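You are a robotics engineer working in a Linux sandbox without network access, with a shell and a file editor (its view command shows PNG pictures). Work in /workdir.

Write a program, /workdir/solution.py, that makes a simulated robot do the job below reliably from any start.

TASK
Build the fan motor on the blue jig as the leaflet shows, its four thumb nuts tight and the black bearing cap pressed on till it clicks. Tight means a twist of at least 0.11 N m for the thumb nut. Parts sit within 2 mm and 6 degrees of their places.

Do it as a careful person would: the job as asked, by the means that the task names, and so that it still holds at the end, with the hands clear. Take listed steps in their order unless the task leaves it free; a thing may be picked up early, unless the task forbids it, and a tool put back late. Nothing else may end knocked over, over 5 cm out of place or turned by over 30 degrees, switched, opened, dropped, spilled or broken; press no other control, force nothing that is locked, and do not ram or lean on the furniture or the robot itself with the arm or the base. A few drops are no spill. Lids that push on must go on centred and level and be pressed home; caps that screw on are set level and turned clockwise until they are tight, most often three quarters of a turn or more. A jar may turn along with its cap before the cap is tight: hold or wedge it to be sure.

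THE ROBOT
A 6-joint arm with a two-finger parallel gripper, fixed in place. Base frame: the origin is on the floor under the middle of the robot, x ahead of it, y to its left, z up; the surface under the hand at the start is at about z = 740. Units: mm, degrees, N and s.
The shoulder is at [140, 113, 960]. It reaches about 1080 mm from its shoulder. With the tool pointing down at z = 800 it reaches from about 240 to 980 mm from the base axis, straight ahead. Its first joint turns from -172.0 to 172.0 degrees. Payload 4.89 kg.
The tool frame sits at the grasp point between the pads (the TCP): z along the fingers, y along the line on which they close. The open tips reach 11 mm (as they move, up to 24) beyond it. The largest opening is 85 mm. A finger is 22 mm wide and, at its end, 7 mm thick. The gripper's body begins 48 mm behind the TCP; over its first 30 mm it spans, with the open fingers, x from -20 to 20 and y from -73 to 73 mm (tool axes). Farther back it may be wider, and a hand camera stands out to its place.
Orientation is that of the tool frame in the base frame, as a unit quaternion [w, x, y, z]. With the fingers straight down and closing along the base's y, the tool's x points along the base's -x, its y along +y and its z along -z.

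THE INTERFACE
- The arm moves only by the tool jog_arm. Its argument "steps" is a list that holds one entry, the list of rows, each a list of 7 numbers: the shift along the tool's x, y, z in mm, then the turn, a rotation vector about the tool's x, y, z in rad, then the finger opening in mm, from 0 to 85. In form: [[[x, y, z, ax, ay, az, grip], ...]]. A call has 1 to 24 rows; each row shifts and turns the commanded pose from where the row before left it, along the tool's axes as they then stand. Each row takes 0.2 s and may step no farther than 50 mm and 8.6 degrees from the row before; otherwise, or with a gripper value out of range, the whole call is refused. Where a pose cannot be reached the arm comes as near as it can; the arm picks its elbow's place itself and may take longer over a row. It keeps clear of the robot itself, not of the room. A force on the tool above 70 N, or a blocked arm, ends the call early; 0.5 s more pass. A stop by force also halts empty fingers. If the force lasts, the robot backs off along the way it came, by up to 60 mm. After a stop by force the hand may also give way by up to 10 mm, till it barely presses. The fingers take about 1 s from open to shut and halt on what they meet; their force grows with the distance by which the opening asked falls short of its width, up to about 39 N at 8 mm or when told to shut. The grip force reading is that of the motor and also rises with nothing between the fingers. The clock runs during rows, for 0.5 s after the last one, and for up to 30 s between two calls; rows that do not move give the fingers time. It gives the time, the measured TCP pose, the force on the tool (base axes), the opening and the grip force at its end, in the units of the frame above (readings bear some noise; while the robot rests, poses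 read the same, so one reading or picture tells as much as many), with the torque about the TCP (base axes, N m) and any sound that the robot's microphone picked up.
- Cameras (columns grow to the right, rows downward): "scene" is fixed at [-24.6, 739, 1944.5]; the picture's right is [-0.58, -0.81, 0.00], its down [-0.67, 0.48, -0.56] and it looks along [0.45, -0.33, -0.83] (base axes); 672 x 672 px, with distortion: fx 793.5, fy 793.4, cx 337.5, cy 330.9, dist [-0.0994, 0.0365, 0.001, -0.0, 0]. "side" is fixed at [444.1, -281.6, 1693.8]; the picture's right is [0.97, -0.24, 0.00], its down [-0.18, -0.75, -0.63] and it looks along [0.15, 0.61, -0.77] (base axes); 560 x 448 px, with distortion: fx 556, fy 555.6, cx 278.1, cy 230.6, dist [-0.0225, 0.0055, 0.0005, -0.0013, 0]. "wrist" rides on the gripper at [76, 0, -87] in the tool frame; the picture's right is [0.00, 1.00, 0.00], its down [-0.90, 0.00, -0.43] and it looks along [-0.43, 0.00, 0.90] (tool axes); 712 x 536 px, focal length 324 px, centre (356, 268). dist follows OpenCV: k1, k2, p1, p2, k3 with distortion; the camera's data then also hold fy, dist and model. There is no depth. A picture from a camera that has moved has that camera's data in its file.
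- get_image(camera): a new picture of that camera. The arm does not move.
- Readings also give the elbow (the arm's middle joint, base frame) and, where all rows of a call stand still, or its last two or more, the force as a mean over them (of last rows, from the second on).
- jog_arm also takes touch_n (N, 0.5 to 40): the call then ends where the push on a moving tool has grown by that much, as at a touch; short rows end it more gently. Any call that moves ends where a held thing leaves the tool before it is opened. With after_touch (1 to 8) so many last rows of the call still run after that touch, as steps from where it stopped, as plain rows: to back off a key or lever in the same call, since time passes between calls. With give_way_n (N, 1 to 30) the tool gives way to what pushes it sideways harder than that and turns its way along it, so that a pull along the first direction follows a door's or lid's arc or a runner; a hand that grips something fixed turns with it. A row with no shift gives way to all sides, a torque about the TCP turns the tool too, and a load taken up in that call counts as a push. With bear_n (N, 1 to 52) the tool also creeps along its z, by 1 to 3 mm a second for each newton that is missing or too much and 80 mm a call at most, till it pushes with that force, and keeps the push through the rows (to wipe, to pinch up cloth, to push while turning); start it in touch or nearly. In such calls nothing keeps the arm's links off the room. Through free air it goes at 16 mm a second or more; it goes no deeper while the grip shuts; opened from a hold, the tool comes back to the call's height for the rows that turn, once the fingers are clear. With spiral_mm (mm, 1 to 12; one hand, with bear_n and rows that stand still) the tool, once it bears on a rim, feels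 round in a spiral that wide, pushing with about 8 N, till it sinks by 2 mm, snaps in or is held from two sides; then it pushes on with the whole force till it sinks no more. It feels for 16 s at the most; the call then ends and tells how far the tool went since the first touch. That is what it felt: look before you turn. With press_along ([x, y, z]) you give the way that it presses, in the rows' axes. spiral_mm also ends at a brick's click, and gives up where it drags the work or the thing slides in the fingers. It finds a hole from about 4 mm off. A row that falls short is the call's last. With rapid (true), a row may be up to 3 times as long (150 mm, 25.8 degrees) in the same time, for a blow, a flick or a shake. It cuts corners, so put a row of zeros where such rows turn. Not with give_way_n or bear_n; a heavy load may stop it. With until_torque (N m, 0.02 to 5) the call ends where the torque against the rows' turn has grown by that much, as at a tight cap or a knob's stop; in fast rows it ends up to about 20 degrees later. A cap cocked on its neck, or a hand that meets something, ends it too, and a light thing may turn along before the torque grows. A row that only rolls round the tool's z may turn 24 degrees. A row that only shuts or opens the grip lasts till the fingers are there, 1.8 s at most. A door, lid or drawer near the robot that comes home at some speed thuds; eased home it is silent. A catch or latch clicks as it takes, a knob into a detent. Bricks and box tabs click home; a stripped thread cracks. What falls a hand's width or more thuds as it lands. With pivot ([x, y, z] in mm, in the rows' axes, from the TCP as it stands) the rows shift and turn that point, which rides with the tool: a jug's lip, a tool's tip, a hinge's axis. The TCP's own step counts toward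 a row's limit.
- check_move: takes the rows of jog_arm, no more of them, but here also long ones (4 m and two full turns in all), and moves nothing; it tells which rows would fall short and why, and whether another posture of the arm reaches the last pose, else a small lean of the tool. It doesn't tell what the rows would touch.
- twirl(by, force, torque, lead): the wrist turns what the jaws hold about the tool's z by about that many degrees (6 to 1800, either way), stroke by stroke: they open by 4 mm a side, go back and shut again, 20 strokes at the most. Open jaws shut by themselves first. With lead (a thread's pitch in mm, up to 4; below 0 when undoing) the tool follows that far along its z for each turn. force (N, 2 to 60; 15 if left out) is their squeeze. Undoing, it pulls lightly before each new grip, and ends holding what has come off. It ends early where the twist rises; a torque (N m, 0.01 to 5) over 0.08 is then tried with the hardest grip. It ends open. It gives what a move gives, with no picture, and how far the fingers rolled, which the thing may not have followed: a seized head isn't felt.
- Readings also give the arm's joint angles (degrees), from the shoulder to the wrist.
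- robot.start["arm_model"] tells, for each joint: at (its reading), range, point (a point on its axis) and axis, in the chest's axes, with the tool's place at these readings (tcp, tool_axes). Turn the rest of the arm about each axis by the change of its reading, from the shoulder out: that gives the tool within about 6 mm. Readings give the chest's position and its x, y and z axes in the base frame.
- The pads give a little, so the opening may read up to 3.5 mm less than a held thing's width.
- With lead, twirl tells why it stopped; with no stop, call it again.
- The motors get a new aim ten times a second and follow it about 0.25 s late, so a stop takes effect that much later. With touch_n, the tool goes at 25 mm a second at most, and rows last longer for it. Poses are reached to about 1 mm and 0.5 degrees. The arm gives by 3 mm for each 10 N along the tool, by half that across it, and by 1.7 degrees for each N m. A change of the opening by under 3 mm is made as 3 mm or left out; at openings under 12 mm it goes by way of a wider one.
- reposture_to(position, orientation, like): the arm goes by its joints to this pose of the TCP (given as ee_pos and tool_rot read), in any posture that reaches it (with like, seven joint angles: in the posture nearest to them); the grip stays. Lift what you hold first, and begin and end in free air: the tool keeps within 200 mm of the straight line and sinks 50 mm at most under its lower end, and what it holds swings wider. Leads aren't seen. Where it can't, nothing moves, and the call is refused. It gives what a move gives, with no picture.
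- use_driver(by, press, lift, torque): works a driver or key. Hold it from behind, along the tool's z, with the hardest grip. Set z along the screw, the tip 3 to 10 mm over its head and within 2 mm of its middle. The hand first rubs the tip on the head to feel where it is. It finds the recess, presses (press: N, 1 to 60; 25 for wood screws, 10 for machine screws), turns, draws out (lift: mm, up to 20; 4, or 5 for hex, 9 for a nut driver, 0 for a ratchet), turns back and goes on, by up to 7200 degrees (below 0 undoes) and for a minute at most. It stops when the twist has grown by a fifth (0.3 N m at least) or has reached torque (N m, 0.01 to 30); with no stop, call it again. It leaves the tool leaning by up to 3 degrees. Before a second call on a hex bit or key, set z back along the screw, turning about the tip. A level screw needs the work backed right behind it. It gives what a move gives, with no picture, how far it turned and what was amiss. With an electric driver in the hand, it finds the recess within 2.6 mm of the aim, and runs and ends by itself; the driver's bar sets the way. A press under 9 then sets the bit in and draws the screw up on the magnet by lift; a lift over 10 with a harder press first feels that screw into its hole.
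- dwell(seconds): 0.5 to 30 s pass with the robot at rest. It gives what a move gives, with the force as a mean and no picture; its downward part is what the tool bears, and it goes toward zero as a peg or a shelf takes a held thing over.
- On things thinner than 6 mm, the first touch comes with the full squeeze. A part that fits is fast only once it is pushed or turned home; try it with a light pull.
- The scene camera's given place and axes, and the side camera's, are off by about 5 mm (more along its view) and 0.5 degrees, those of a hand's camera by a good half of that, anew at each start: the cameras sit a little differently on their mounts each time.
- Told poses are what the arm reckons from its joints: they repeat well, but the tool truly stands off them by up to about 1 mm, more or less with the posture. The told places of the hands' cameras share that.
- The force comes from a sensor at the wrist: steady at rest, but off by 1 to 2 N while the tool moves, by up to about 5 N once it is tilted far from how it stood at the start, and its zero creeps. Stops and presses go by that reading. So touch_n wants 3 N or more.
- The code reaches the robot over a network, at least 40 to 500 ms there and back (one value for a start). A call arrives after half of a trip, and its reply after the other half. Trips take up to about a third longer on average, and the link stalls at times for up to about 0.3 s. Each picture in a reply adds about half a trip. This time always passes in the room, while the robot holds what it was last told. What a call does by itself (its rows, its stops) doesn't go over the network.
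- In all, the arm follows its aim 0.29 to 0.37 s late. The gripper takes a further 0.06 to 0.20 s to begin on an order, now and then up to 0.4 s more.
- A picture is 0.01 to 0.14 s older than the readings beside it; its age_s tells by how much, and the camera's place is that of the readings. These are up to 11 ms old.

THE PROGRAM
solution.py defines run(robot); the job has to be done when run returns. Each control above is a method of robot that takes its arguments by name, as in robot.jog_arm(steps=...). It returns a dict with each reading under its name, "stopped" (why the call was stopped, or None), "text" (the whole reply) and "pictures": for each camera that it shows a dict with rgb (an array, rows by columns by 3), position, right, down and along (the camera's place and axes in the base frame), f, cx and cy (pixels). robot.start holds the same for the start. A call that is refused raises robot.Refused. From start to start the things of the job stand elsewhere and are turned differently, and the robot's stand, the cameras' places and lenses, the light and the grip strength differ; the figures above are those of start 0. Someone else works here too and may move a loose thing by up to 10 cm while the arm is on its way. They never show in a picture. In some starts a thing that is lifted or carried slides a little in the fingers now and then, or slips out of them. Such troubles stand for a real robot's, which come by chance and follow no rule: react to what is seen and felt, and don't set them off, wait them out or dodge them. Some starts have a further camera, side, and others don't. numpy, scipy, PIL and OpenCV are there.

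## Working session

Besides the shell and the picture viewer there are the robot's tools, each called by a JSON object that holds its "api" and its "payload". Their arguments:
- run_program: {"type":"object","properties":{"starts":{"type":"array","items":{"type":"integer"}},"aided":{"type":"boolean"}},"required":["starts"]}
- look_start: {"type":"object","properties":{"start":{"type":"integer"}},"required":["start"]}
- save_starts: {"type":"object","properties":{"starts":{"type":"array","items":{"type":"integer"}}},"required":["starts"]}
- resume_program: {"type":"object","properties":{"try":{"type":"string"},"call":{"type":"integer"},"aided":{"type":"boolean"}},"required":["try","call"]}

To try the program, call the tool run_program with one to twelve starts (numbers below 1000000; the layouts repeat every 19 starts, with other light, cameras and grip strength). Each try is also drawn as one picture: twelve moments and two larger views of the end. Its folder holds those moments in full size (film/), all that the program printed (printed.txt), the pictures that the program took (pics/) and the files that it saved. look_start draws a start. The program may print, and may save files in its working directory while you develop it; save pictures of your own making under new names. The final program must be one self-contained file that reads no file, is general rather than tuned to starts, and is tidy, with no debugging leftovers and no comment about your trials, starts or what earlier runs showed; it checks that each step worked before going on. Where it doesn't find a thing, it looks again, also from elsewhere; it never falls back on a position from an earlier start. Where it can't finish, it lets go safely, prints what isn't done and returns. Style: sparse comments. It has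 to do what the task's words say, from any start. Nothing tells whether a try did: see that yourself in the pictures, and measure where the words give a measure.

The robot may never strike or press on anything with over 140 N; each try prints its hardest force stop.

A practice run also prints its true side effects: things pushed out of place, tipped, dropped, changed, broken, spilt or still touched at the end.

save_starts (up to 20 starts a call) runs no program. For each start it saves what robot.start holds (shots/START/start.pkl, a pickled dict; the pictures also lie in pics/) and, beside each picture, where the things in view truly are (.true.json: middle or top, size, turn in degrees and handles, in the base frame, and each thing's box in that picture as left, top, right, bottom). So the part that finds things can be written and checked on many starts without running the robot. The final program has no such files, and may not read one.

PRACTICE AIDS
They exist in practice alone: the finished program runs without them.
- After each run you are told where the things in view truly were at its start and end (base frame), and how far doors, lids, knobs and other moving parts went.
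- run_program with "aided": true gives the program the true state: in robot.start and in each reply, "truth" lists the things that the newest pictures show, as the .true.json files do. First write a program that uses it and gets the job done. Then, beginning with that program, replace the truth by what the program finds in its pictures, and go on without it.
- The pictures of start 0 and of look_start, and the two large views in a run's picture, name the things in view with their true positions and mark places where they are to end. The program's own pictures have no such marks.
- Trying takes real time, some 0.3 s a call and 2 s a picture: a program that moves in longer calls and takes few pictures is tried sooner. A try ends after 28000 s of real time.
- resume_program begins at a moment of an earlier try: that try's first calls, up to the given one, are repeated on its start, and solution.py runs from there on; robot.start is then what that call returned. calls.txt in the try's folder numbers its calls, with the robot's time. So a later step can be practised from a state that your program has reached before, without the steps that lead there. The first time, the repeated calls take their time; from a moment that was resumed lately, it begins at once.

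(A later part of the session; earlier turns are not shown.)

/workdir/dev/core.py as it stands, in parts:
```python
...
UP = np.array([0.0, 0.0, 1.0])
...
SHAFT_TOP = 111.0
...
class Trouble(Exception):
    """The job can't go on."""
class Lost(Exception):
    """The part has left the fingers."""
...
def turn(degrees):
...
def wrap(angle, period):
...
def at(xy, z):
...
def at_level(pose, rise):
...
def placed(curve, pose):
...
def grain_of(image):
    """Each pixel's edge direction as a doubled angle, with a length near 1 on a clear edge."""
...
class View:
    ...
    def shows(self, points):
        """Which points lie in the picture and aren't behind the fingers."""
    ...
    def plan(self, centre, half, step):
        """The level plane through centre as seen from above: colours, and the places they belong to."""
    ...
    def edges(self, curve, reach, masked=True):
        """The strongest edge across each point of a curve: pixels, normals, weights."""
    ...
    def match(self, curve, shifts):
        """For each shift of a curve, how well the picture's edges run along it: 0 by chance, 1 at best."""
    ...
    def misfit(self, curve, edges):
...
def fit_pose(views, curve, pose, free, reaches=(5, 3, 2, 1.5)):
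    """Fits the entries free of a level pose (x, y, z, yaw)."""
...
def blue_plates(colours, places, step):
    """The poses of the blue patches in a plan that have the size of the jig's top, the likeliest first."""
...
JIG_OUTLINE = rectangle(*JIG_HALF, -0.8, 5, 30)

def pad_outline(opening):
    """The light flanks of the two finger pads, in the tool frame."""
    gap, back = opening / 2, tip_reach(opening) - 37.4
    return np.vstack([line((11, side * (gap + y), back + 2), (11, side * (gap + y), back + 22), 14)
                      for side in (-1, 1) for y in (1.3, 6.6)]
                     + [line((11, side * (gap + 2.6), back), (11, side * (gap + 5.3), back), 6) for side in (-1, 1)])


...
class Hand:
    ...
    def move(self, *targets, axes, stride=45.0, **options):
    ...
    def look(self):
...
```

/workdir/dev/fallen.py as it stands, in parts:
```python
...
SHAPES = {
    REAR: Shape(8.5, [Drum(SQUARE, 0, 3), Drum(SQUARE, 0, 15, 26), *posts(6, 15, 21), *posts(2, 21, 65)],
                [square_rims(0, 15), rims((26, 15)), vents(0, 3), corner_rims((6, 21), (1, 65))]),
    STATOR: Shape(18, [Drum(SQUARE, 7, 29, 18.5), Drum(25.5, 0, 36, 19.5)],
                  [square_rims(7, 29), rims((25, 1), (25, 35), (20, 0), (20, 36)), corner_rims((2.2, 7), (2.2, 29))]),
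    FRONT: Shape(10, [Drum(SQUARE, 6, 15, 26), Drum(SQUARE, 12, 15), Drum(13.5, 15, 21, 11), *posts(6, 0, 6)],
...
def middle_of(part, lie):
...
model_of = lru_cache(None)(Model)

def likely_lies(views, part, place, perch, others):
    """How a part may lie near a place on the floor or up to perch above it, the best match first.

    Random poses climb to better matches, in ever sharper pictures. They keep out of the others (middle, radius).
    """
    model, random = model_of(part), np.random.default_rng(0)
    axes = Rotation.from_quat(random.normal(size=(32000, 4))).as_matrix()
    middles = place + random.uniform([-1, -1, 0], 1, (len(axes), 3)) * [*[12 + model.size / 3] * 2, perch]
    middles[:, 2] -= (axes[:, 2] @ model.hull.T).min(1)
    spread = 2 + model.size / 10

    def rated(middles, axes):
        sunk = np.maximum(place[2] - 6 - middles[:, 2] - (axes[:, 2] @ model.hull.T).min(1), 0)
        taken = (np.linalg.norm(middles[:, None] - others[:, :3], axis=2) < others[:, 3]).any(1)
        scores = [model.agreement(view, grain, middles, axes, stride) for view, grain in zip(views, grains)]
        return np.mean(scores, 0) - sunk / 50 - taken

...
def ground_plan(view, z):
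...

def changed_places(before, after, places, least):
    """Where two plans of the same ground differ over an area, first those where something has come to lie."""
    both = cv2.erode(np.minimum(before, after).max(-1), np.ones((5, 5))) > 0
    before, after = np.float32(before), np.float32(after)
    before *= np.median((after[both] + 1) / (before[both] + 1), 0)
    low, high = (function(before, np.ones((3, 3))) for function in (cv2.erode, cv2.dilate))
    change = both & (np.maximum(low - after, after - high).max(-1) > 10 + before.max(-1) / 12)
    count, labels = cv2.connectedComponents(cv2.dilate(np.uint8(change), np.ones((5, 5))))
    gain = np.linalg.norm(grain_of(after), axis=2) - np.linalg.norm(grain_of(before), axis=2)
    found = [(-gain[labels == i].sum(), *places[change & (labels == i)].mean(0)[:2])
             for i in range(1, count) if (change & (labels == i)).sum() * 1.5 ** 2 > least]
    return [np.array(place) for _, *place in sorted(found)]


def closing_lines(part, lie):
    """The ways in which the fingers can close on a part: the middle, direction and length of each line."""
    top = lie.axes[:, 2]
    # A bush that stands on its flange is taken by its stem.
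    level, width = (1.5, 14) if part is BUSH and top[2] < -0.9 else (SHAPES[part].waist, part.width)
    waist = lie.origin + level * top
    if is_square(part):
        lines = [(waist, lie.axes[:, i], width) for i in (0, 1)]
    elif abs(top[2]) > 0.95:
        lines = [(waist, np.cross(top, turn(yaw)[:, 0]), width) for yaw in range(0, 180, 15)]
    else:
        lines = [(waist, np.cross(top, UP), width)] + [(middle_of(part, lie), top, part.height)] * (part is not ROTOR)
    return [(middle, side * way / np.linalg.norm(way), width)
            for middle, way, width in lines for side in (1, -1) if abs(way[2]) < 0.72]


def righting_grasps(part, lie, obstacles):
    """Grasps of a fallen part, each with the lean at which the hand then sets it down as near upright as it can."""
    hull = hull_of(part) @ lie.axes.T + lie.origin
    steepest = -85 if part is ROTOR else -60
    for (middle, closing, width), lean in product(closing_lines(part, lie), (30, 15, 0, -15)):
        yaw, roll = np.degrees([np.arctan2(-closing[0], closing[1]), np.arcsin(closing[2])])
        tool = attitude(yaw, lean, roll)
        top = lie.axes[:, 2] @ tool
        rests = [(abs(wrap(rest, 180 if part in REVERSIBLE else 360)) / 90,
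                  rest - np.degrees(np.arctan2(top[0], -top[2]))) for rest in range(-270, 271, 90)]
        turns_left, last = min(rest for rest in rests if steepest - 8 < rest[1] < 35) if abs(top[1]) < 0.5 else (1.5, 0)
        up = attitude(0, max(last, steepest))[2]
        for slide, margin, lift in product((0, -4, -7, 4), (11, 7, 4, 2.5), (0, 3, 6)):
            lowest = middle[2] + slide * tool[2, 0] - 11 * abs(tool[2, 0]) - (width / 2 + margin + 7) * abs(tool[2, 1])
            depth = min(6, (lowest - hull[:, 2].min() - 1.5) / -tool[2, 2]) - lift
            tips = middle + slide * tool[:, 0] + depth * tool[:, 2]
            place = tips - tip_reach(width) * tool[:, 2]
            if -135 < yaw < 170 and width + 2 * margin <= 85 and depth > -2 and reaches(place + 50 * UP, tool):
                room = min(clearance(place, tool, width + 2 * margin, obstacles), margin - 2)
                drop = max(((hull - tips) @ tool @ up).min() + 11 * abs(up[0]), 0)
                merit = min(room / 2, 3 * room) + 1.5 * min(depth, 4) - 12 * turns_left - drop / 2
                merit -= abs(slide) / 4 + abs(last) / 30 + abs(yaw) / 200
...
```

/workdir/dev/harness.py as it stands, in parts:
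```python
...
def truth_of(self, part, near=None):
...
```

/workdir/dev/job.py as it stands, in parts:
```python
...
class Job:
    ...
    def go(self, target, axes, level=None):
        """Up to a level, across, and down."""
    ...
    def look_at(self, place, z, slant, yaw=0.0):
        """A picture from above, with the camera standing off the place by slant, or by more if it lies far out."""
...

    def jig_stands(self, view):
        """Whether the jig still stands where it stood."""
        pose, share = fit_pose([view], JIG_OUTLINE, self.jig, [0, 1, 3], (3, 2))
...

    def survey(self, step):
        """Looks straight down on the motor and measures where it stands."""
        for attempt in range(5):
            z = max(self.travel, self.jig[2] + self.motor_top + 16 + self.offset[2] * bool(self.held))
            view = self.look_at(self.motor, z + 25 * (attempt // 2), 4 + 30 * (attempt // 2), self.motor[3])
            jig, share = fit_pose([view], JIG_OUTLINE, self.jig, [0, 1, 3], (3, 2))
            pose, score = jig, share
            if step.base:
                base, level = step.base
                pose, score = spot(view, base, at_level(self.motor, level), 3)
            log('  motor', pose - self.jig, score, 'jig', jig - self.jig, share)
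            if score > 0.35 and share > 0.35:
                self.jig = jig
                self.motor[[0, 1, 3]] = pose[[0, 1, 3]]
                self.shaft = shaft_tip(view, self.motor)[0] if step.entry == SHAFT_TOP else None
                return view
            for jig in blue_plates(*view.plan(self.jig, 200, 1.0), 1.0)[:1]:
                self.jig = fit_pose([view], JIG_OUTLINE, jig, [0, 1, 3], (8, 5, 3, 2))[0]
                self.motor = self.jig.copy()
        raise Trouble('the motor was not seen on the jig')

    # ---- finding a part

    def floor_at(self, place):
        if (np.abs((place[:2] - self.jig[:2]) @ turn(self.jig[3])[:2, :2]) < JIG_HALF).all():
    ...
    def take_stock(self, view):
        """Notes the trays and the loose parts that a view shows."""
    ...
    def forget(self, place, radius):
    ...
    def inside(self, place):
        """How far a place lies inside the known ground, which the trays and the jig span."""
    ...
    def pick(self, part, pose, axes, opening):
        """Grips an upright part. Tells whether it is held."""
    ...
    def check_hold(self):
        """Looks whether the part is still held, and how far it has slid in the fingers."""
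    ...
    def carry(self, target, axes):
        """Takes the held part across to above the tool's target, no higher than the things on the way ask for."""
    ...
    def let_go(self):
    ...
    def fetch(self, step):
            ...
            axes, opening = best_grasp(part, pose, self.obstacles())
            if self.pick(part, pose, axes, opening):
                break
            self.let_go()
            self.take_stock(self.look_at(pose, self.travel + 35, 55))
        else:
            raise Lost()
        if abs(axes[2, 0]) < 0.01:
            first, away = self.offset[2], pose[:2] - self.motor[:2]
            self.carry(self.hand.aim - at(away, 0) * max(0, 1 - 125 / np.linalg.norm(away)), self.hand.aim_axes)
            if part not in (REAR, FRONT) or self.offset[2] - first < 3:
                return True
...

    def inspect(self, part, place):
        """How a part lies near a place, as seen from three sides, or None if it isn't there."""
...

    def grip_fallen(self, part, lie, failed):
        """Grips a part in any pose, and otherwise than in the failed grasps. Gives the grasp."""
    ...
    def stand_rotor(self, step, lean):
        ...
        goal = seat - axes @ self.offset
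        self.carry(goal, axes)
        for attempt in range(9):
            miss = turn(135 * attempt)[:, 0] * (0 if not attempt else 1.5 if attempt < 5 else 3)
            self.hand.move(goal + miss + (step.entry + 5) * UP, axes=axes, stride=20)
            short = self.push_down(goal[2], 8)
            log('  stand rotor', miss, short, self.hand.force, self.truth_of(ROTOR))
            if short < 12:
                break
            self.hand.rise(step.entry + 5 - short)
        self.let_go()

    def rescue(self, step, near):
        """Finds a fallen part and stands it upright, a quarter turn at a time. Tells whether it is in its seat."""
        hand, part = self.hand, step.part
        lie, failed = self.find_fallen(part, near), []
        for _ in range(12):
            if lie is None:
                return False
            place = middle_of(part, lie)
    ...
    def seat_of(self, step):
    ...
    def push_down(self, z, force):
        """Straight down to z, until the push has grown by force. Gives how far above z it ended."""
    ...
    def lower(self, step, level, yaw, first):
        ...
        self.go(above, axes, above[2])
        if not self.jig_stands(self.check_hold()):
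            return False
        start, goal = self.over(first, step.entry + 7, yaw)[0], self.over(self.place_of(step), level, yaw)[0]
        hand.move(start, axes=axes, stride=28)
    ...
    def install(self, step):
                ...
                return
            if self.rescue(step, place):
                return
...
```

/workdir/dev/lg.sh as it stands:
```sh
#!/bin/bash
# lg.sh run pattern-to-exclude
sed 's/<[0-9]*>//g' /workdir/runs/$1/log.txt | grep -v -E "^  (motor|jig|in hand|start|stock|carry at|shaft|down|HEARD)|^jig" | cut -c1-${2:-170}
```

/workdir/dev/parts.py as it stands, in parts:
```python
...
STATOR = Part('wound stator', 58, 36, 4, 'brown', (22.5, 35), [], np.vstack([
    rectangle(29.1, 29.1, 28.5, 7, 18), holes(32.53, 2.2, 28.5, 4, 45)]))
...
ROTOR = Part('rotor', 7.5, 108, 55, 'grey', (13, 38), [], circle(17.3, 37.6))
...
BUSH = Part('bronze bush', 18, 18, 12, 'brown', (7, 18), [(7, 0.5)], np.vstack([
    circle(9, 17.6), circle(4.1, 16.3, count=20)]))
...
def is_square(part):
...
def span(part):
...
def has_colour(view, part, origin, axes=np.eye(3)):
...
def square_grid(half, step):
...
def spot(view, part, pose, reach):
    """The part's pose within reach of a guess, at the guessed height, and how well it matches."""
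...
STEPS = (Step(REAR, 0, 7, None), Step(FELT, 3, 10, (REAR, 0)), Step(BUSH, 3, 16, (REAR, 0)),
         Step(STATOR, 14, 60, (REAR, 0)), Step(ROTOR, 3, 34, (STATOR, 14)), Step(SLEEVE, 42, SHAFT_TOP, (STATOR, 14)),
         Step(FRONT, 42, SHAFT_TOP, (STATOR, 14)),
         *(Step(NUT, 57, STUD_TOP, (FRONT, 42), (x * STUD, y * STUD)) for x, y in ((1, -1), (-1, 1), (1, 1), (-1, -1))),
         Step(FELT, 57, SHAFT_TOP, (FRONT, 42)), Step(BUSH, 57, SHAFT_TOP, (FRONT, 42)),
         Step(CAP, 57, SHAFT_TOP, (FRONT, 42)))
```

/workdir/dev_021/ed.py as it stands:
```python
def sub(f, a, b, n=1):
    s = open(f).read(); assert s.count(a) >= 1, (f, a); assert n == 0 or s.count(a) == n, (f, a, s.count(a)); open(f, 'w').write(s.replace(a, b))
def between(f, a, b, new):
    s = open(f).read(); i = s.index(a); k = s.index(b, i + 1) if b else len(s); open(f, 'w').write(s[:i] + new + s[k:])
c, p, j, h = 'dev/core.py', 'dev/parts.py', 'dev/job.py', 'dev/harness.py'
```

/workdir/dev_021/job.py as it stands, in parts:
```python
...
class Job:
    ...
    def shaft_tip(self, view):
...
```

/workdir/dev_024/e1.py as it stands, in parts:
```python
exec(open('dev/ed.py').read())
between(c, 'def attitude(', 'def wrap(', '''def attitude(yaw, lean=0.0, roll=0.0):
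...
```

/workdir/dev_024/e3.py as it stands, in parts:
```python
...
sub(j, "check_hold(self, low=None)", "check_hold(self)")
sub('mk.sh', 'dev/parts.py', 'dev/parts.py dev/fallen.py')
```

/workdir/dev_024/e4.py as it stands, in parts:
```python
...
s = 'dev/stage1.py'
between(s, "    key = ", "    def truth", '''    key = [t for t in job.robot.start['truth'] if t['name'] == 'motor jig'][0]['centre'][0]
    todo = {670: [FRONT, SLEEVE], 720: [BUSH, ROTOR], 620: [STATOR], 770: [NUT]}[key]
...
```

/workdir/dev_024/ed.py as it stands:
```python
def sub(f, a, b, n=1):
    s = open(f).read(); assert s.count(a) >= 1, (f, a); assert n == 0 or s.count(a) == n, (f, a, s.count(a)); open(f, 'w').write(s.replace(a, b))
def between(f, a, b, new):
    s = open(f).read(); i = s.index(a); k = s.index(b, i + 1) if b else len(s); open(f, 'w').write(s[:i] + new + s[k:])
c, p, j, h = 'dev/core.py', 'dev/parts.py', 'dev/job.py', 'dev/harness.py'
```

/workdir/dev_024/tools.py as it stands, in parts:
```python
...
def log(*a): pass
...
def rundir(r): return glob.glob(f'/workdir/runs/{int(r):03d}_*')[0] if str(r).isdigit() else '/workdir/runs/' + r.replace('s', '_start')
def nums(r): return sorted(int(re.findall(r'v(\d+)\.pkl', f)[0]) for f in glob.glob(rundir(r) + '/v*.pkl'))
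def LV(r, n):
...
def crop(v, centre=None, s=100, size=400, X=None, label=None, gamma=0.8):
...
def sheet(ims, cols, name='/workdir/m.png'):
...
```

```bash
cd /workdir; dev/lg.sh 025_start6 | grep -E "step|DROP|inspect|lies|grasp|set down|stand|LOST|free" | cut -c1-165 | head -75
```

```text
--- step 0 call 16 t 28.8
  WILL DROP rear end shield 0.07
  DROPPED [719.  214.6 803.6]
  LOST [719.  214.6 803.6]  [true [704.0, 244.0] foot 5.4 yaw -113.0 tilt 2]
  inspect [711.01 243.52] 0.78 [703.31 245.81 797.56] [0. 0. 1.] [true [703.0, 246.0] foot 6.4 yaw -112.0 tilt 0]
  lies 0.78 [703.31 245.81 797.56] [0. 0. 1.]
  grasp 10.39 [703.31 245.81 786.83] [-22.26   0.    -0.02] 80 -0.0 0.0
  free place (np.float64(13.599416356895391), array([647.97, 406.67, 743.89]))
  set down [647.97 406.67 743.89] [-22.26  -0.     0.  ] [ 0.03 -0.25  1.24] stopped in row 1: the force on the tool  [true [648.0, 407.0] foot -13.6 yaw -112.0 tilt
  inspect [647.97 406.67 743.89] 0.78 [648.17 406.89 777.84] [0.01 0.   1.  ] [true [648.0, 407.0] foot -13.6 yaw -112.0 tilt 0]
  lies 0.78 [648.17 406.89 777.84] [0.01 0.   1.  ]
--- step 1 call 82 t 131.6
  WILL DROP felt oil ring 0.75
  DROPPED [680.5 384.2 804.7]
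  LOST [680.5 384.2 804.7]  [true [665.0, 446.0] foot -13.6 yaw -96.0 tilt 0]
  inspect [667.82 451.88] 1.01 [665.12 445.22 750.14] [-0.01 -0.    1.  ] [true [665.0, 446.0] foot -13.6 yaw -96.0 tilt 0]
  lies 1.01 [665.12 445.22 750.14] [-0.01 -0.    1.  ]
--- step 2 call 124 t 188.8
  WILL DROP bronze bush 0.16
  DROPPED [720.4 214.  870.7]
  LOST [720.4 214.  870.7]  [true [710.0, 125.0] foot -20.6 yaw -75.0 tilt 80]
  inspect [712.54 124.25] 0.54 [709.49 124.41 749.25] [-0.02 -0.98  0.18] [true [710.0, 125.0] foot -20.6 yaw -75.0 tilt 80]
  lies 0.54 [709.49 124.41 749.25] [-0.02 -0.98  0.18]
  grasp 7.85 [709.3  115.5  768.55] [88.81 15.    0.  ] 40 -60 0.0
  free place (np.float64(11.61775224632201), array([600.  , 178.67, 739.89]))
  set down [600.   178.67 739.89] [-90. -60.   0.] [ 0.23 -0.4   0.06] stopped in row 1: the force on the tool  [true [600.0, 178.0] foot -17.6 yaw 102.0 tilt 2]
  inspect [600.   178.67 739.89] 0.76 [600.16 177.68 748.48] [-0.03  0.03  1.  ] [true [600.0, 178.0] foot -17.6 yaw 102.0 tilt 0]
  lies 0.76 [600.16 177.68 748.48] [-0.03  0.03  1.  ]
--- step 3 call 191 t 292.7
  WILL DROP wound stator 0.46
  DROPPED [725.7 263.9 857.9]
  LOST [725.7 263.9 857.9]  [true [731.0, 322.0] foot -19.6 yaw -91.0 tilt 17]
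  inspect [743.23 360.95] 0.63 [730.67 321.67 763.57] [-0.02 -0.29  0.96] [true [731.0, 322.0] foot -19.6 yaw -91.0 tilt 17]
  lies 0.63 [730.67 321.67 763.57] [-0.02 -0.29  0.96]
  grasp 9.98 [730.34 318.24 776.39] [-90.69 -15.     1.28] 80 2.06 0.0
  free place (np.float64(15.480580746619637), array([732.17, 394.69, 743.89]))
  set down [732.17 394.69 743.89] [90.    2.06  0.  ] [ 0.44  0.41 -0.62] stopped in row 1: the force on the tool  [true [732.0, 395.0] foot -13.6 yaw 90.0 tilt 0]
  inspect [732.17 394.69 743.89] 0.72 [732.21 394.8  761.4 ] [ 0.01 -0.02  1.  ] [true [732.0, 395.0] foot -13.6 yaw 90.0 tilt 0]
  lies 0.72 [732.21 394.8  761.4 ] [ 0.01 -0.02  1.  ]
--- step 4 call 254 t 417.3
  WILL DROP rotor 0.73
  DROPPED [743.4  43.5 872.7]
  LOST [743.4  43.5 872.7]  [true [716.0, 47.0] foot -19.6 yaw -157.0 tilt 90]
  inspect [728.31  30.27] 0.71 [715.87  47.95 759.89] [-0.39  0.92 -0.03] [true [716.0, 47.0] foot -19.6 yaw -157.0 tilt 90]
  lies 0.71 [715.87  47.95 759.89] [-0.39  0.92 -0.03]
  grasp 6.1 [703.53  76.9  779.48] [-66.91  15.     0.  ] 29.5 -76.95 0.0
  stand rotor [0. 0. 0.] 1.3 [ 3.3  6.2 -2.9] [true [720.0, 216.0] foot 2.4 yaw 63.0 tilt 2]
--- step 5 call 290 t 474.8
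  WILL DROP spacer sleeve 0.36
  DROPPED [728.7 165.7 907.6]
  LOST [728.7 165.7 907.6] thud [true [709.0, 69.0] foot -17.6 yaw 123.0 tilt 0]
  inspect [712.    73.72] 0.9 [709.04  69.01 745.82] [-0.04  0.03  1.  ] [true [709.0, 69.0] foot -17.6 yaw 123.0 tilt 0]
  lies 0.9 [709.04  69.01 745.82] [-0.04  0.03  1.  ]
  LOST [729.7  68.8 937.7] thud [true [709.0, 69.0] foot -17.6 yaw 123.0 tilt 0]
  inspect [935.87 112.69] 0.59 [947.34  96.72 759.8 ] [ 0.96 -0.01  0.27] [true [709.0, 69.0] foot -17.6 yaw 123.0 tilt 0]
  inspect [735.51 193.14] 0.52 [740.03 214.33 804.82] [0.98 0.04 0.19] [true [709.0, 69.0] foot -17.6 yaw 123.0 tilt 0]
  inspect [708.5   66.27] 0.83 [709.33  69.13 743.71] [-0.04  0.02  1.  ] [true [709.0, 69.0] foot -17.6 yaw 123.0 tilt 0]
  lies 0.83 [709.33  69.13 743.71] [-0.04  0.02  1.  ]
  LOST [730.3  68.7 937.5] thud [true [709.0, 69.0] foot -17.6 yaw 123.0 tilt 0]
  inspect [736.05 193.12] 0.5 [740.26 213.75 802.85] [0.98 0.01 0.19] [true [709.0, 69.0] foot -17.6 yaw 123.0 tilt 0]
  inspect [708.58  65.71] 0.84 [709.43  68.94 743.75] [-0.03  0.01  1.  ] [true [709.0, 69.0] foot -17.6 yaw 123.0 tilt 0]
  lies 0.84 [709.43  68.94 743.75] [-0.03  0.01  1.  ]
  LOST [730.8  69.1 937.6] thud [true [709.0, 69.0] foot -17.6 yaw 123.0 tilt 0]
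  inspect [935.04 112.04] 0.61 [945.25 103.15 767.03] [0.97 0.01 0.25] [true [709.0, 69.0] foot -17.6 yaw 123.0 tilt 0]
  inspect [927.82 322.99] 0.53 [941.18 342.02 755.57] [0.94 0.05 0.33] [true [709.0, 69.0] foot -17.6 yaw 123.0 tilt 0]
  inspect [734.93 194.21] 0.52 [739.89 214.33 804.84] [0.97 0.04 0.22] [true [709.0, 69.0] foot -17.6 yaw 123.0 tilt 0]
  inspect [707.86  66.57] 0.83 [709.53  69.26 743.76] [-0.06  0.    1.  ] [true [709.0, 69.0] foot -17.6 yaw 123.0 tilt 0]
  lies 0.83 [709.53  69.26 743.76] [-0.06  0.    1.  ]
  LOST [729.8  68.8 937.2] thud [true [709.0, 69.0] foot -17.6 yaw 123.0 tilt 0]
  inspect [722.46 186.26] 0.41 [719.15 195.78 807.93] [-0.03 -0.94  0.33] [true [709.0, 69.0] foot -17.6 yaw 123.0 tilt 0]
  inspect [734.97 195.67] 0.52 [739.74 214.76 806.44] [0.97 0.06 0.21] [true [709.0, 69.0] foot -17.6 yaw 123.0 tilt 0]
  inspect [707.71  66.49] 0.84 [709.48  69.07 743.74] [-0.04 -0.03  1.  ] [true [709.0, 69.0] foot -17.6 yaw 123.0 tilt 0]
  lies 0.84 [709.48  69.07 743.74] [-0.04 -0.03  1.  ]
  LOST [730.8  68.9 937.5] thud [true [709.0, 69.0] foot -17.6 yaw 123.0 tilt 0]
  inspect [904.76 171.38] 0.49 [930.61 178.18 746.82] [ 0.94 -0.01  0.33] [true [709.0, 69.0] foot -17.6 yaw 123.0 tilt 0]
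```

```bash
cd /workdir; sed 's/<[0-9]*>//g' runs/025_start9/log.txt | sed -n '18,48p' | cut -c1-150; echo; grep -n "sleeve above" runs/025_start6/log.txt | cut -c1-170 | head -5; dev/lg.sh 025_start17 | grep -E "step|DROPP|lies|grasp|set down|stand|LOST|gripped [0-9.]* [a-z]" | cut -c1-175 | head -90
```

```text
  changes motor [[753. 239.]
 [773.  87.]]
  inspect [753.24 239.12] 0.79 [743.84 221.25 791.6 ] [ 0. -0.  1.] [true [743.0, 223.0] foot 0.2 yaw -111.0 tilt 0]
  stock [('stat', 797, 351), ('ring', 709, 420), ('shie', 744, 221)]
  lies 0.79 [743.84 221.25 791.6 ] [ 0. -0.  1.]
  motor [0.18 0.6  0.   2.17] 0.52 jig [0.18 0.6  0.   2.17] 0.52
rear end shield above [743.67 221.18 757.75 -20.95] 0.9 [true [743.0, 223.0] foot 0.2 yaw -111.0 tilt 0]
  down [-20.95  -0.     0.  ] 72 [ 0.73 -0.4   0.    0.88] 0.58 
  gripped 58.1 43.4 [-0.23  0.09 26.4 ] 0.48
  carry at 36.7
  in hand 0.75 0.53 58.1 [true [743.0, 223.0] foot 19.2 yaw -111.0 tilt 0]
  in hand 0.75 0.56 58.1 [true [770.0, 164.0] foot 18.2 yaw -88.0 tilt 1]
  jig [ 0.67 -0.28  0.   -0.14] 0.32
  in hand 0.75 0.47 58.1 [true [842.0, 168.0] foot 118.2 yaw -88.0 tilt 0]
  motor [ 0.09  0.19  0.   -0.11] 0.52 jig [ 0.09  0.19  0.   -0.11] 0.52
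  in hand 0.75 0.6 58.1 [true [770.0, 165.0] foot 19.2 yaw -88.0 tilt 0]
  jig [ 0.3   0.07  0.   -0.34] 0.33
  in hand 0.0 0.46 58.1 [true [843.0, 168.0] foot 118.2 yaw -88.0 tilt 0]
  motor [ 0.19 -0.48  0.   -0.05] 0.5 jig [ 0.19 -0.48  0.   -0.05] 0.5
  in hand 0.75 0.61 58.1 [true [770.0, 164.0] foot 18.2 yaw -88.0 tilt 0]
  jig [ 0.18  0.77  0.   -0.2 ] 0.32
  in hand 0.75 0.45 58.1 [true [843.0, 168.0] foot 118.2 yaw -88.0 tilt 0]
  motor [-0.15 -1.09  0.    0.02] 0.59 jig [-0.15 -1.09  0.    0.02] 0.59
  in hand 0.75 0.57 58.1 [true [771.0, 164.0] foot 19.2 yaw -88.0 tilt 0]
  jig [0.53 0.08 0.   0.04] 0.32
  in hand 0.75 0.48 58.1 [true [842.0, 167.0] foot 118.2 yaw -88.0 tilt 0]
  motor [ 0.13 -1.27  0.    0.02] 0.53 jig [ 0.13 -1.27  0.    0.02] 0.53
  in hand 0.75 0.59 58.1 [true [770.0, 163.0] foot 19.2 yaw -88.0 tilt 0]
  jig [ 0.39 -0.    0.   -0.07] 0.32
  in hand 0.75 0.49 58.1 [true [842.0, 165.0] foot 118.2 yaw -88.0 tilt 0]
  motor [-0.04 -0.2   0.   -0.05] 0.53 jig [-0.04 -0.2   0.   -0.05] 0.53

175:<294>spacer sleeve above [758.13  20.32 743.89   0.  ] 0.95 [true [758.0, 20.0] foot -13.6 yaw -132.0 tilt 0]
193:<318>spacer sleeve above [ 708.91   68.81  739.89 -129.24] 0.93 [true [709.0, 69.0] foot -17.6 yaw 123.0 tilt 0]
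196:<326>spacer sleeve above [709.27  68.85 739.89   0.  ] 0.88 [true [709.0, 69.0] foot -17.6 yaw 123.0 tilt 0]
199:<334>spacer sleeve above [709.07  68.92 739.89   0.  ] 0.91 [true [709.0, 69.0] foot -17.6 yaw 123.0 tilt 0]
219:<369>spacer sleeve above [709.04  68.84 739.89 129.68] 0.91 [true [709.0, 69.0] foot -17.6 yaw 123.0 tilt 0]
--- step 0 call 16 t 30.9
  DROPPED [568.7 329.8 808.1]
  LOST [568.7 329.8 808.1]  [true [548.0, 359.0] foot -7.6 yaw -103.0 tilt 2]
  lies 0.72 [546.73 349.26 780.83] [-0.03 -0.3   0.95]
  grasp 10.01 [547.18 353.01 770.76] [81.48 15.    0.67] 80 -2.48 0.0
  set down [524.46 431.07 743.9 ] [81.48 -2.48  0.  ] [ 0.36 -0.27  0.75] stopped in row 1: the force on the tool  [true [526.0, 430.0] foot -13.6 yaw -98.0 tilt 1]
  lies 0.74 [525.56 430.53 777.91] [0. 0. 1.]
--- step 1 call 74 t 137.9
  DROPPED [571.8 407.  804.7]
  LOST [571.8 407.  804.7]  [true [553.0, 483.0] foot -13.6 yaw -98.0 tilt 0]
  lies 1.02 [553.26 483.8  750.44] [ 0.03 -0.    1.  ]
--- step 2 call 116 t 197.8
  DROPPED [599.4  91.8 811.4]
  LOST [599.4  91.8 811.4]  [true [593.0, 37.0] foot -13.6 yaw 87.0 tilt 180]
  lies 0.8 [593.22  37.8  752.73] [ 0.01 -0.03 -1.  ]
  grasp -4.51 [580.53  38.4  774.14] [-0.   30.   -1.59] 36 -60 1.0
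  set down [500.07 203.27 739.9 ] [-90. -60.   0.] [-0.64  0.58  0.26] stopped in row 1: the force on the tool  [true [499.0, 203.0] foot -18.6 yaw -1.0 tilt 89]
  lies 0.46 [501.42 201.8  746.75] [0.02 0.99 0.15]
  grasp 7.83 [501.61 210.78 766.11] [-91.25  15.     0.  ] 40 -60 0.0
  set down [500.07 203.27 739.9 ] [-90. -60.   0.] [0.65 0.29 0.01] stopped in row 1: the force on the tool  [true [501.0, 202.0] foot -17.6 yaw 15.0 tilt 5]
  lies 0.71 [501.2  200.74 747.21] [-0.01  0.01  1.  ]
--- step 3 call 190 t 325.3
  DROPPED [619.5 215.1 857.9]
  LOST [619.5 215.1 857.9]  [true [635.0, 269.0] foot -4.6 yaw -80.0 tilt 39]
  lies 0.56 [635.77 268.53 786.81] [-0.01  0.61  0.79]
  grasp 9.84 [635.86 275.21 798.27] [-83.8   30.    -4.05] 80 -7.38 0.0
  set down [631.87 418.77 743.9 ] [-83.8   -7.38   0.  ] [ 0.29  0.22 -0.49] stopped in row 1: the force on the tool  [true [632.0, 419.0] foot -13.6 yaw -83.0 tilt 1]
  lies 0.72 [631.9  419.34 761.41] [ 0.02 -0.04  1.  ]
--- step 4 call 256 t 435.8
  DROPPED [639.7  85.6 880.4]
  LOST [639.7  85.6 880.4]  [true [634.0, 65.0] foot 20.4 yaw -89.0 tilt 30]
  LOST [471.5 618.3 937.6]  [true [572.0, 132.0] foot -17.6 yaw -153.0 tilt 89]
  LOST [471.7 617.9 938.1]  [true [572.0, 132.0] foot -17.6 yaw -153.0 tilt 89]
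  LOST [472.2 617.4 937. ]  [true [572.0, 132.0] foot -17.6 yaw -153.0 tilt 89]
  LOST [471.2 617.6 937.4]  [true [572.0, 132.0] foot -17.6 yaw -153.0 tilt 89]
  lies 0.68 [572.45 133.82 760.39] [-0.46  0.89 -0.02]
  grasp -4.72 [563.73 150.69 783.96] [-62.67  -0.     0.  ] 29.5 -85 0.0
  LOST again [563.8 150.3 866.2] [true [573.0, 138.0] foot -16.6 yaw -153.0 tilt 89]
  lies 0.7 [573.07 139.23 760.34] [-0.45  0.89 -0.04]
  grasp -10.98 [558.64 167.82 783.79] [-63.21  30.     0.  ] 15.5 -62.23 0.0
  stand rotor [0. 0. 0.] 27.22 [-2.7  1.6 -0.8] [true [621.0, 217.0] foot 26.4 yaw -13.0 tilt 9]
  stand rotor [-1.06  1.06  0.  ] 27.22 [-0.6  0.8 -1.3] [true [620.0, 217.0] foot 26.4 yaw -14.0 tilt 9]
  stand rotor [-0.  -1.5  0. ] 28.22 [-1.8  1.5 -0.4] [true [621.0, 214.0] foot 27.4 yaw -14.0 tilt 9]
  stand rotor [1.06 1.06 0.  ] 27.92 [-1.1  1.6 -0.8] [true [622.0, 217.0] foot 27.4 yaw -14.0 tilt 10]
  stand rotor [-1.5  0.   0. ] 27.32 [-0.7  1.1 -1. ] [true [620.0, 216.0] foot 26.4 yaw -15.0 tilt 11]
  stand rotor [ 2.12 -2.12  0.  ] 28.62 [-2.5  1.6 -1.2] [true [623.0, 213.0] foot 28.4 yaw -16.0 tilt 11]
  stand rotor [0. 3. 0.] 26.92 [-2.1  0.7 -1.1] [true [622.0, 218.0] foot 26.4 yaw -16.0 tilt 12]
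  stand rotor [-2.12 -2.12  0.  ] 27.62 [-0.6  1.8 -0.2] [true [620.0, 213.0] foot 27.4 yaw -16.0 tilt 11]
  stand rotor [ 3. -0.  0.] 28.62 [-1.9  1.1 -0.4] [true [624.0, 215.0] foot 28.4 yaw -16.0 tilt 11]
  lies 0.67 [625.78 213.66 830.74] [ 0.19 -0.12  0.97]
  grasp 10.37 [635.45 208.38 873.52] [ -0.   -15.     7.03] 29.5 -4.02 0.0
  stand rotor [0. 0. 0.] -0.11 [0.1 0.2 0.7] [true [621.0, 218.0] foot 3.4 yaw 37.0 tilt 1]
--- step 5 call 680 t 1294.2
  DROPPED [623.  170.6 907.6]
  LOST [623.  170.6 907.6] thud [true [617.0, 124.0] foot -14.6 yaw 17.0 tilt 90]
  lies 0.68 [617.33 124.1  750.9 ] [ 0.28 -0.96  0.02]
  grasp -1.88 [621.87 108.25 771.46] [106.  30.   0.] 37 -58.8 0.0
  set down [463.89 170.2  739.9 ] [ 90.  -58.8   0. ] [-0.09  0.16  0.36] stopped in row 1: the force on the tool  [true [464.0, 173.0] foot -17.6 yaw -69.0 tilt 2]
  lies 0.86 [464.46 172.7  745.31] [-0.04  0.    1.  ]
--- step 6 call 752 t 1408.3
  DROPPED [626.9 341.1 798.5]
  LOST [626.9 341.1 798.5]  [true [638.0, 390.0] foot -13.6 yaw -107.0 tilt 8]
  lies 0.89 [638.2  389.77 758.5 ] [-0.06  0.17  0.98]
  grasp 9.91 [637.95 393.36 770.76] [ 73.1  -15.    -5.99] 80 -6.72 0.0
  set down [607.71 421.9  743.9 ] [-90.    -6.72   0.  ] [-0.07 -0.34  1.89] stopped in row 1: the force on the tool  [true [607.0, 421.0] foot -13.6 yaw 90.0 tilt 3]
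  lies 0.88 [606.89 421.06 754.54] [ 0.02 -0.01  1.  ]
--- step 7 call 810 t 1512.9
```

```bash
cd /workdir; sed -n '190,203p' runs/025_start6/log.txt | cut -c1-200; grep -n -A12 "lies 0.68 \[572" runs/025_start17/log.txt | cut -c1-200; cat > dev/s4.py <<'E'
exec(open('/workdir/dev/tools.py').read())
ns=[n for n in nums('025s6') if 317<n<330][:3]
ims=[crop(LV('025s6',n),[709,69,745],70) for n in ns]
sheet(ims,3)
E
python3 dev/s4.py
```

```text
  lies 0.9 [709.04  69.01 745.82] [-0.04  0.03  1.  ]
<316>  motor [ 0.11 -0.27 14.    1.53] 0.77 jig [ 0.19 -0.    0.   -0.04] 0.93
  shaft [-0.75  0.25  0.  ] 0.7
<318>spacer sleeve above [ 708.91   68.81  739.89 -129.24] 0.93 [true [709.0, 69.0] foot -17.6 yaw 123.0 tilt 0]
<321>  down [-90.  -0.   0.] 22.0 [-0.   -0.15  0.    0.  ] 0.74 stopped in row 1: the force on the tool 
<324>  stock [('bush', 690, -50), ('nut', 625, -113), ('nut', 624, -51), ('nut', 623, 11), ('nut', 691, -112), ('cap', 757, -112), ('slee', 708, 69)]
<326>spacer sleeve above [709.27  68.85 739.89   0.  ] 0.88 [true [709.0, 69.0] foot -17.6 yaw 123.0 tilt 0]
<329>  down [-90.  -0.   0.] 22.0 [-0.44  0.04  0.    0.  ] 0.75 stopped in row 1: the force on the tool 
<332>  stock [('bush', 690, -51), ('nut', 625, -114), ('nut', 623, 11), ('nut', 691, -113), ('nut', 624, -52), ('cap', 757, -112), ('slee', 708, 69)]
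<334>spacer sleeve above [709.07  68.92 739.89   0.  ] 0.91 [true [709.0, 69.0] foot -17.6 yaw 123.0 tilt 0]
<337>  down [-90.  -0.   0.] 22.0 [-0.02 -0.09  0.    0.  ] 0.74 stopped in row 1: the force on the tool 
<340>  stock [('bush', 690, -51), ('nut', 625, -113), ('nut', 623, 11), ('nut', 691, -112), ('nut', 624, -51), ('cap', 757, -112), ('slee', 708, 69)]
  LOST [729.7  68.8 937.7] thud [true [709.0, 69.0] foot -17.6 yaw 123.0 tilt 0]
<343>  changes part []
303:  lies 0.68 [572.45 133.82 760.39] [-0.46  0.89 -0.02]
304-  grasp -4.72 [563.73 150.69 783.96] [-62.67  -0.     0.  ] 29.5 -85 0.0
305-  gripped 0.54  7.6
306-<610>  carry at 115.1
307-  go stop stopped in row 4: the held thing left the tool; the commanded pose is  [-56.73 -83.15 -63.27]
308-<612>  LOST again [563.8 150.3 866.2] [true [573.0, 138.0] foot -16.6 yaw -153.0 tilt 89]
309-<616><618><620>  inspect [563.8 150.3 866.2] 0.7 [573.07 139.23 760.34] [-0.45  0.89 -0.04] [true [573.0, 138.0] foot -16.6 yaw -153.0 tilt 89]
310-  stock [('nut', 505, -27), ('nut', 501, 91), ('nut', 506, 2), ('cap', 643, -6), ('slee', 622, 99)]
311-  lies 0.7 [573.07 139.23 760.34] [-0.45  0.89 -0.04]
312-  grasp -10.98 [558.64 167.82 783.79] [-63.21  30.     0.  ] 15.5 -62.23 0.0
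313-  gripped 1.12  7.6
314-<624>  carry at 117.34
315-<627>  stand rotor [0. 0. 0.] 27.22 [-2.7  1.6 -0.8] [true [621.0, 217.0] foot 26.4 yaw -13.0 tilt 9]
```

View /workdir/m.png

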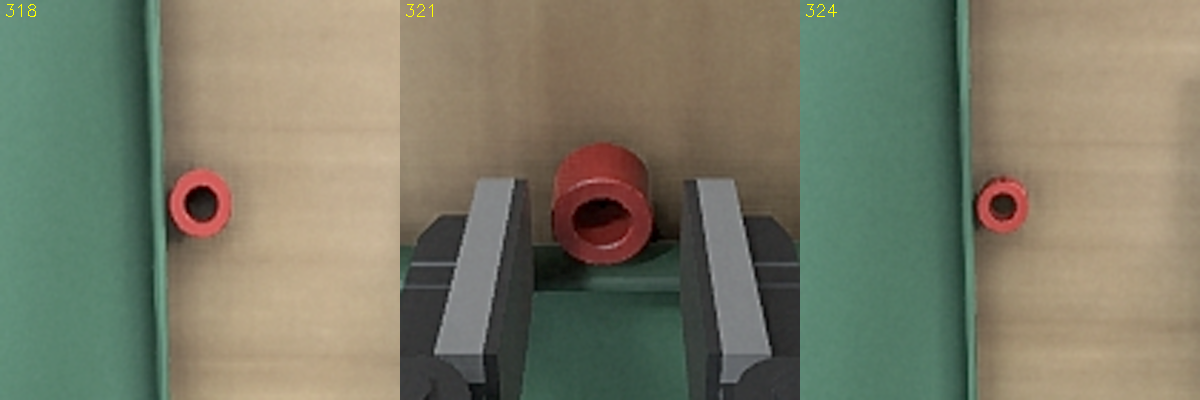

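```bash
cd /workdir; cat > dev/s5.py <<'E'
exec(open('/workdir/dev/tools.py').read())
def fit_jig(view, guess, reaches=(3, 2)):
    pose, share = fit_pose([view], JIG_OUTLINE, guess, [0, 1, 3], reaches)
    sides = np.split(placed(JIG_OUTLINE, pose), 4)
    out = []
    for i in (0, 1):
        c = np.vstack(sides[i::2]); e = view.edges(c, 2)
        out.append((((np.abs(view.misfit(c, e)) < 0.9) & (e[2] > 0)).sum() / max(view.shows(c[:, :3]).sum(), 12), view.match(c, np.zeros(3))[0]))
    return pose, share, np.min(out, 0)
for r in ('025s9', '025s6', '025s3', '025s17', '022s14', '022s5', '021s2', '021s8', '021s18', '021s15', '021s4', '021s13'):
    txt = open(rundir(r) + '/log.txt').read()
    res = {'motor': [], 'jig': []}; bad = {'motor': [], 'jig': []}
    z = float(re.search(r'jig \[\s*\S+\s+\S+\s+(\S+)', txt).group(1))
    for n, kind in re.findall(r'<(\d+)>(?:  in hand[^\n]*\n)?  (motor|jig) \[', txt)[:16]:
        v = LV(r, int(n)); t = [t for t in v.truth if t['name'] == 'motor jig']
        if not t: continue
        g = np.array([*t[0]['centre'][:2], z, wrap(t[0]['yaw'] + 90, 180)])
        pose = fit_jig(v, g, (5, 3, 2))[0]
        res[kind].append(fit_jig(v, pose)[2])
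        bad[kind] += [fit_jig(v, pose + d)[2] for d in ([5, 0, 0, 0], [0, -5, 0, 0], [-9, 0, 0, 0], [0, 13, 0, 0])]
    print(r, *[f'{k}: good min {np.min(res[k], 0)} bad max {np.max(bad[k], 0)} 80% {np.percentile(bad[k], 80, 0)} |' for k in res if res[k]])
E
python3 dev/s5.py
```

```text
025s9 motor: good min [0.73 0.58] bad max [0.72 0.61] 80% [0.63 0.56] | jig: good min [0.48 0.44] bad max [0.4 0.2] 80% [0.35 0.15] |
025s6 motor: good min [0.82 0.88] bad max [0.7 0.6] 80% [0.6  0.57] | jig: good min [0.52 0.54] bad max [0.38 0.23] 80% [0.32 0.16] |
025s3 motor: good min [0.8  0.78] bad max [0.68 0.6 ] 80% [0.48 0.52] | jig: good min [0.23 0.55] bad max [0.44 0.18] 80% [0.35 0.13] |
025s17 motor: good min [0.93 0.81] bad max [0.79 0.64] 80% [0.59 0.52] | jig: good min [0.42 0.4 ] bad max [0.35 0.16] 80% [0.25 0.13] |
022s14 motor: good min [0.45 0.87] bad max [0.65 0.62] 80% [0.48 0.54] | jig: good min [0.42 0.6 ] bad max [0.36 0.19] 80% [0.35 0.14] |
022s5 motor: good min [0.78 0.87] bad max [0.7  0.63] 80% [0.53 0.6 ] | jig: good min [0.58 0.6 ] bad max [0.44 0.2 ] 80% [0.35 0.16] |
021s2 motor: good min [0.93 0.88] bad max [0.73 0.64] 80% [0.55 0.55] |
021s8 motor: good min [0.72 0.89] bad max [0.65 0.61] 80% [0.5  0.53] |
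021s18 motor: good min [0.82 0.88] bad max [0.7  0.63] 80% [0.54 0.54] |
021s15 motor: good min [0.92 0.79] bad max [0.62 0.56] 80% [0.49 0.47] |
021s4 motor: good min [0.73 0.87] bad max [0.7  0.63] 80% [0.48 0.53] |
021s13 motor: good min [0.52 0.84] bad max [0.73 0.57] 80% [0.38 0.42] |
```

```bash
cd /workdir; python3 - <<'E'
exec(open('dev/ed.py').read())
f='dev/fallen.py'
sub(c,"def pad_outline(",'''def fit_jig(view, guess, reaches):
    """The jig's pose near a guess, and how well its long or its short edges match, whichever do worse."""
    pose = fit_pose([view], JIG_OUTLINE, guess, [0, 1, 3], reaches)[0]
    sides = np.split(placed(JIG_OUTLINE, pose), 4)
    return pose, min(view.match(np.vstack(sides[i::2]), np.zeros(3))[0] for i in (0, 1))


def pad_outline(''')
between(j,"    def jig_stands(","    # ---- finding a part",'''    def survey(self, step):
        """Looks straight down on the motor and measures where it stands."""
        for attempt in range(6):
            z = max(self.travel, self.jig[2] + self.motor_top + 16 + self.offset[2] * bool(self.held))
            view = self.look_at(self.motor, z + 25 * (attempt // 3), 4 + 30 * (attempt // 3), self.motor[3])
            plates = blue_plates(*view.plan(self.jig, 200, 1.0), 1.0)[:1]
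            fits = [fit_jig(view, self.jig, (3, 2))] + [fit_jig(view, plate, (8, 5, 3, 2)) for plate in plates]
            jig, match = max(fits, key=lambda found: found[1])
            log('  jig', jig - self.jig, match, [round(m, 2) for _, m in fits])
            if match < 0.4:
                jig = fits[-1][0]
            shift, self.jig = jig - self.jig, jig
            pose, score = jig, match
            if step.base:
                base, level = step.base
                pose, score = spot(view, base, at_level(self.motor + shift, level), 3)
            log('  motor', pose - self.jig, score)
            self.motor = at_level(pose, jig[2] - pose[2]) if score > 0.35 else jig
            if match > 0.4 and score > 0.35 and np.linalg.norm(shift[:2]) < 10:
                self.shaft = shaft_tip(view, self.motor)[0] if step.entry == SHAFT_TOP else None
                return view
        raise Trouble('the motor was not seen on the jig')

''')
sub(j,"        if not self.jig_stands(self.check_hold()):\n            return False\n","""        jig, match = fit_jig(self.check_hold(), self.jig, (3, 2))
        log('  jig stands', jig - self.jig, match)
        if match < 0.28:
            return False
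""")
between(f,"def changed_places","def closing_lines",'''def changed_places(before, after, places, size):
    """The places where a later plan of the same ground shows new edges, the most marked first."""
    both = cv2.erode(np.minimum(before, after).max(-1), np.ones((5, 5))) > 0
    before, after = np.float32(before), np.float32(after)
    before *= np.median((after[both] + 1) / (before[both] + 1), 0)
    low, high = (function(before, np.ones((3, 3))) for function in (cv2.erode, cv2.dilate))
    change = both & (np.maximum(low - after, after - high).max(-1) > 10 + before.max(-1) / 12)
    density = cv2.GaussianBlur(change * np.linalg.norm(grain_of(after), axis=2), (0, 0), size / 3)
    for _ in range(30):
        place = places.reshape(-1, 3)[density.argmax()]
        if density.max() > 0.025:
            yield place[:2]
        density[np.linalg.norm(places - place, axis=2) < search_reach(size)] = 0


''')
sub(f,"def likely_lies(","def search_reach(size):\n    return 12 + size / 2\n\n\ndef likely_lies(")
sub(f,"[*[12 + model.size / 3] * 2, perch]","[*[search_reach(model.size)] * 2, perch]")
sub(f,"place[2] - 6 - middles","place[2] - 3 - middles")
between(f,"    # A bush that stands","    return [(middle, side",'''    waists = [(SHAPES[part].waist, part.width)] + [(68, part.width), (94, part.width)] * (part is ROTOR)
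    if part is BUSH and top[2] < -0.9:
        waists = [(1.5, 14)]  # standing on its flange, it is taken by its stem
    if is_square(part):
        ways = lie.axes.T[:2]
    elif abs(top[2]) > 0.95:
        ways = [np.cross(top, turn(yaw)[:, 0]) for yaw in range(0, 180, 15)]
    else:
        ways = [np.cross(top, UP)]
    lines = [(lie.origin + level * top, way, width) for level, width in waists for way in ways]
    if not is_square(part) and part is not ROTOR:
        lines.append((middle_of(part, lie), top, part.height))
''')
sub(f,"product((0, -4, -7, 4), (11, 7, 4, 2.5), (0, 3, 6))","product((0, -4, 4, -7, 7), (11, 7, 4, 2.5), (0, 3, 6))")
between(j,"            if self.pick(part, pose, axes, opening):","        if abs(axes[2, 0]) < 0.01:",'''            if self.pick(part, pose, axes, opening):
                break
            self.let_go()
            lie = self.inspect(part, pose)
            if lie and self.stand_up(step, lie, True):
                raise Lost()
            self.take_stock(self.look_at(pose, self.travel + 35, 55))
        else:
            return False
''')
between(j,"    def inspect(","    def grip_fallen",'''    def lie_of(self, part, views, place):
        """How the part lies near a place, or None if the views don't show it there."""
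        fitted = [at_level(self.seat_of(step), step.part.height / 2) for step in STEPS[:self.done]]
        others = [(*pose[:2], pose[2] + min(kind.height / 2, 28), 0.7 * span(kind)) for kind, pose in self.loose]
        others = np.reshape(others + [(*pose[:3], 4) for pose in fitted], (-1, 4))
        floors = [self.floor_at(place[:2] + shift[:2]) for shift in square_grid(20, 20)]
        perch = 70 if self.done and np.linalg.norm(place[:2] - self.motor[:2]) < 50 else np.ptp(floors) + 8
        for score, lie in likely_lies(views, part, at(place, min(floors)), perch, others):
            coloured = [has_colour(view, part, lie.origin - 2 * lie.axes[:, 2], lie.axes) for view in views]
            if score > (0.28 if part is STATOR else 0.36 if is_square(part) else 0.42) and np.mean(coloured) > 0.5:
                log('  lies', len(views), score, middle_of(part, lie), lie.axes[:, 2], self.truth_of(part, lie.origin))
                return lie
        log('  not at', place[:2], score)
        return None

    def inspect(self, part, place):
        """Looks at a place from three sides. Gives how the part lies there, or None."""
        tall = part.height > 50 or np.linalg.norm(place[:2] - self.motor[:2]) < 150
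        views = [self.look_at(place, self.travel - 30 * (not tall), slant, yaw)
                 for slant, yaw in ((15, 0), (90, 60), (90, -60))]
        lie = self.lie_of(part, views, place)
        if lie:
            self.take_stock(views[0])
            self.forget(middle_of(part, lie), 10)
        return lie

    def find_fallen(self, part, near):
        """Goes back to where earlier pictures were taken, and inspects what has changed since."""
        memories = sorted(self.memories.items(),
                          key=lambda item: np.linalg.norm(item[1][0][:2] - near[:2]) + 200 * ('tray' in item[0]))
        for name, (aim, axes, before) in memories:
            self.go(aim, axes)
            view = self.hand.look()
            log('  changes', name)
            for place in changed_places(before, *ground_plan(view, self.table + 12), model_of(part).size):
                lie = self.inside(place) > -150 and self.lie_of(part, [view], place)
                lie = lie and self.inspect(part, middle_of(part, lie))
                if lie:
                    return lie
        return None

''')
between(j,"        self.carry(goal, axes)\n        for attempt","            try:\n                grasp",'''        self.carry(goal, axes)
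        self.hand.move(goal + (step.entry + 5) * UP, axes=axes, stride=20)
        short = self.push_down(goal[2], 8)
        log('  stand rotor', short, self.hand.force, self.truth_of(ROTOR))
        self.let_go()

    def stand_up(self, step, lie, hemmed_in=False):
        """Stands a part upright on a free place, a quarter turn at a time. Tells whether it got to its seat instead."""
        hand, part, failed = self.hand, step.part, []
        for attempt in range(12):
            if lie is None:
                return False
            place = middle_of(part, lie)
            if (lie.axes[2, 2] > 0.995 and abs(lie.origin[2] - self.floor_at(place)) < 3
                    and np.linalg.norm(place[:2] - self.motor[:2]) > 45 and (attempt or not hemmed_in)):
                self.loose.append((part, np.append(lie.origin, np.degrees(np.arctan2(*lie.axes[1::-1, 0])))))
                return False
''')
sub(j,"            if self.rescue(step, place):","            if self.stand_up(step, self.find_fallen(part, place)):")
E
grep -n "raise Lost" dev/job.py; sed -n '/def fetch/,/a part that has fallen/p' dev/job.py
```

```text
248:            raise Lost()
256:                raise Lost()
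337:                raise Lost()
344:                raise Lost()
486:                raise Lost()
    def fetch(self, step):
        """Brings a part to the jig's side. Tells whether it is held there, upright and by enough of its flank."""
        part = step.part
        self.remember('motor', self.survey(step))
        for _ in range(3):
            pose = self.locate(part)
            if pose is None:
                raise Lost()
            axes, opening = best_grasp(part, pose, self.obstacles())
            if self.pick(part, pose, axes, opening):
                break
            self.let_go()
            lie = self.inspect(part, pose)
            if lie and self.stand_up(step, lie, True):
                raise Lost()
            self.take_stock(self.look_at(pose, self.travel + 35, 55))
        else:
            return False
        if abs(axes[2, 0]) < 0.01:
            first, away = self.offset[2], pose[:2] - self.motor[:2]
            self.carry(self.hand.aim - at(away, 0) * max(0, 1 - 125 / np.linalg.norm(away)), self.hand.aim_axes)
            if part not in (REAR, FRONT) or self.offset[2] - first < 3:
                return True
        self.loose.append((part, np.append(self.set_aside([axes]), angles_of(axes)[0])))
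        return False

    # ---- a part that has fallen
```

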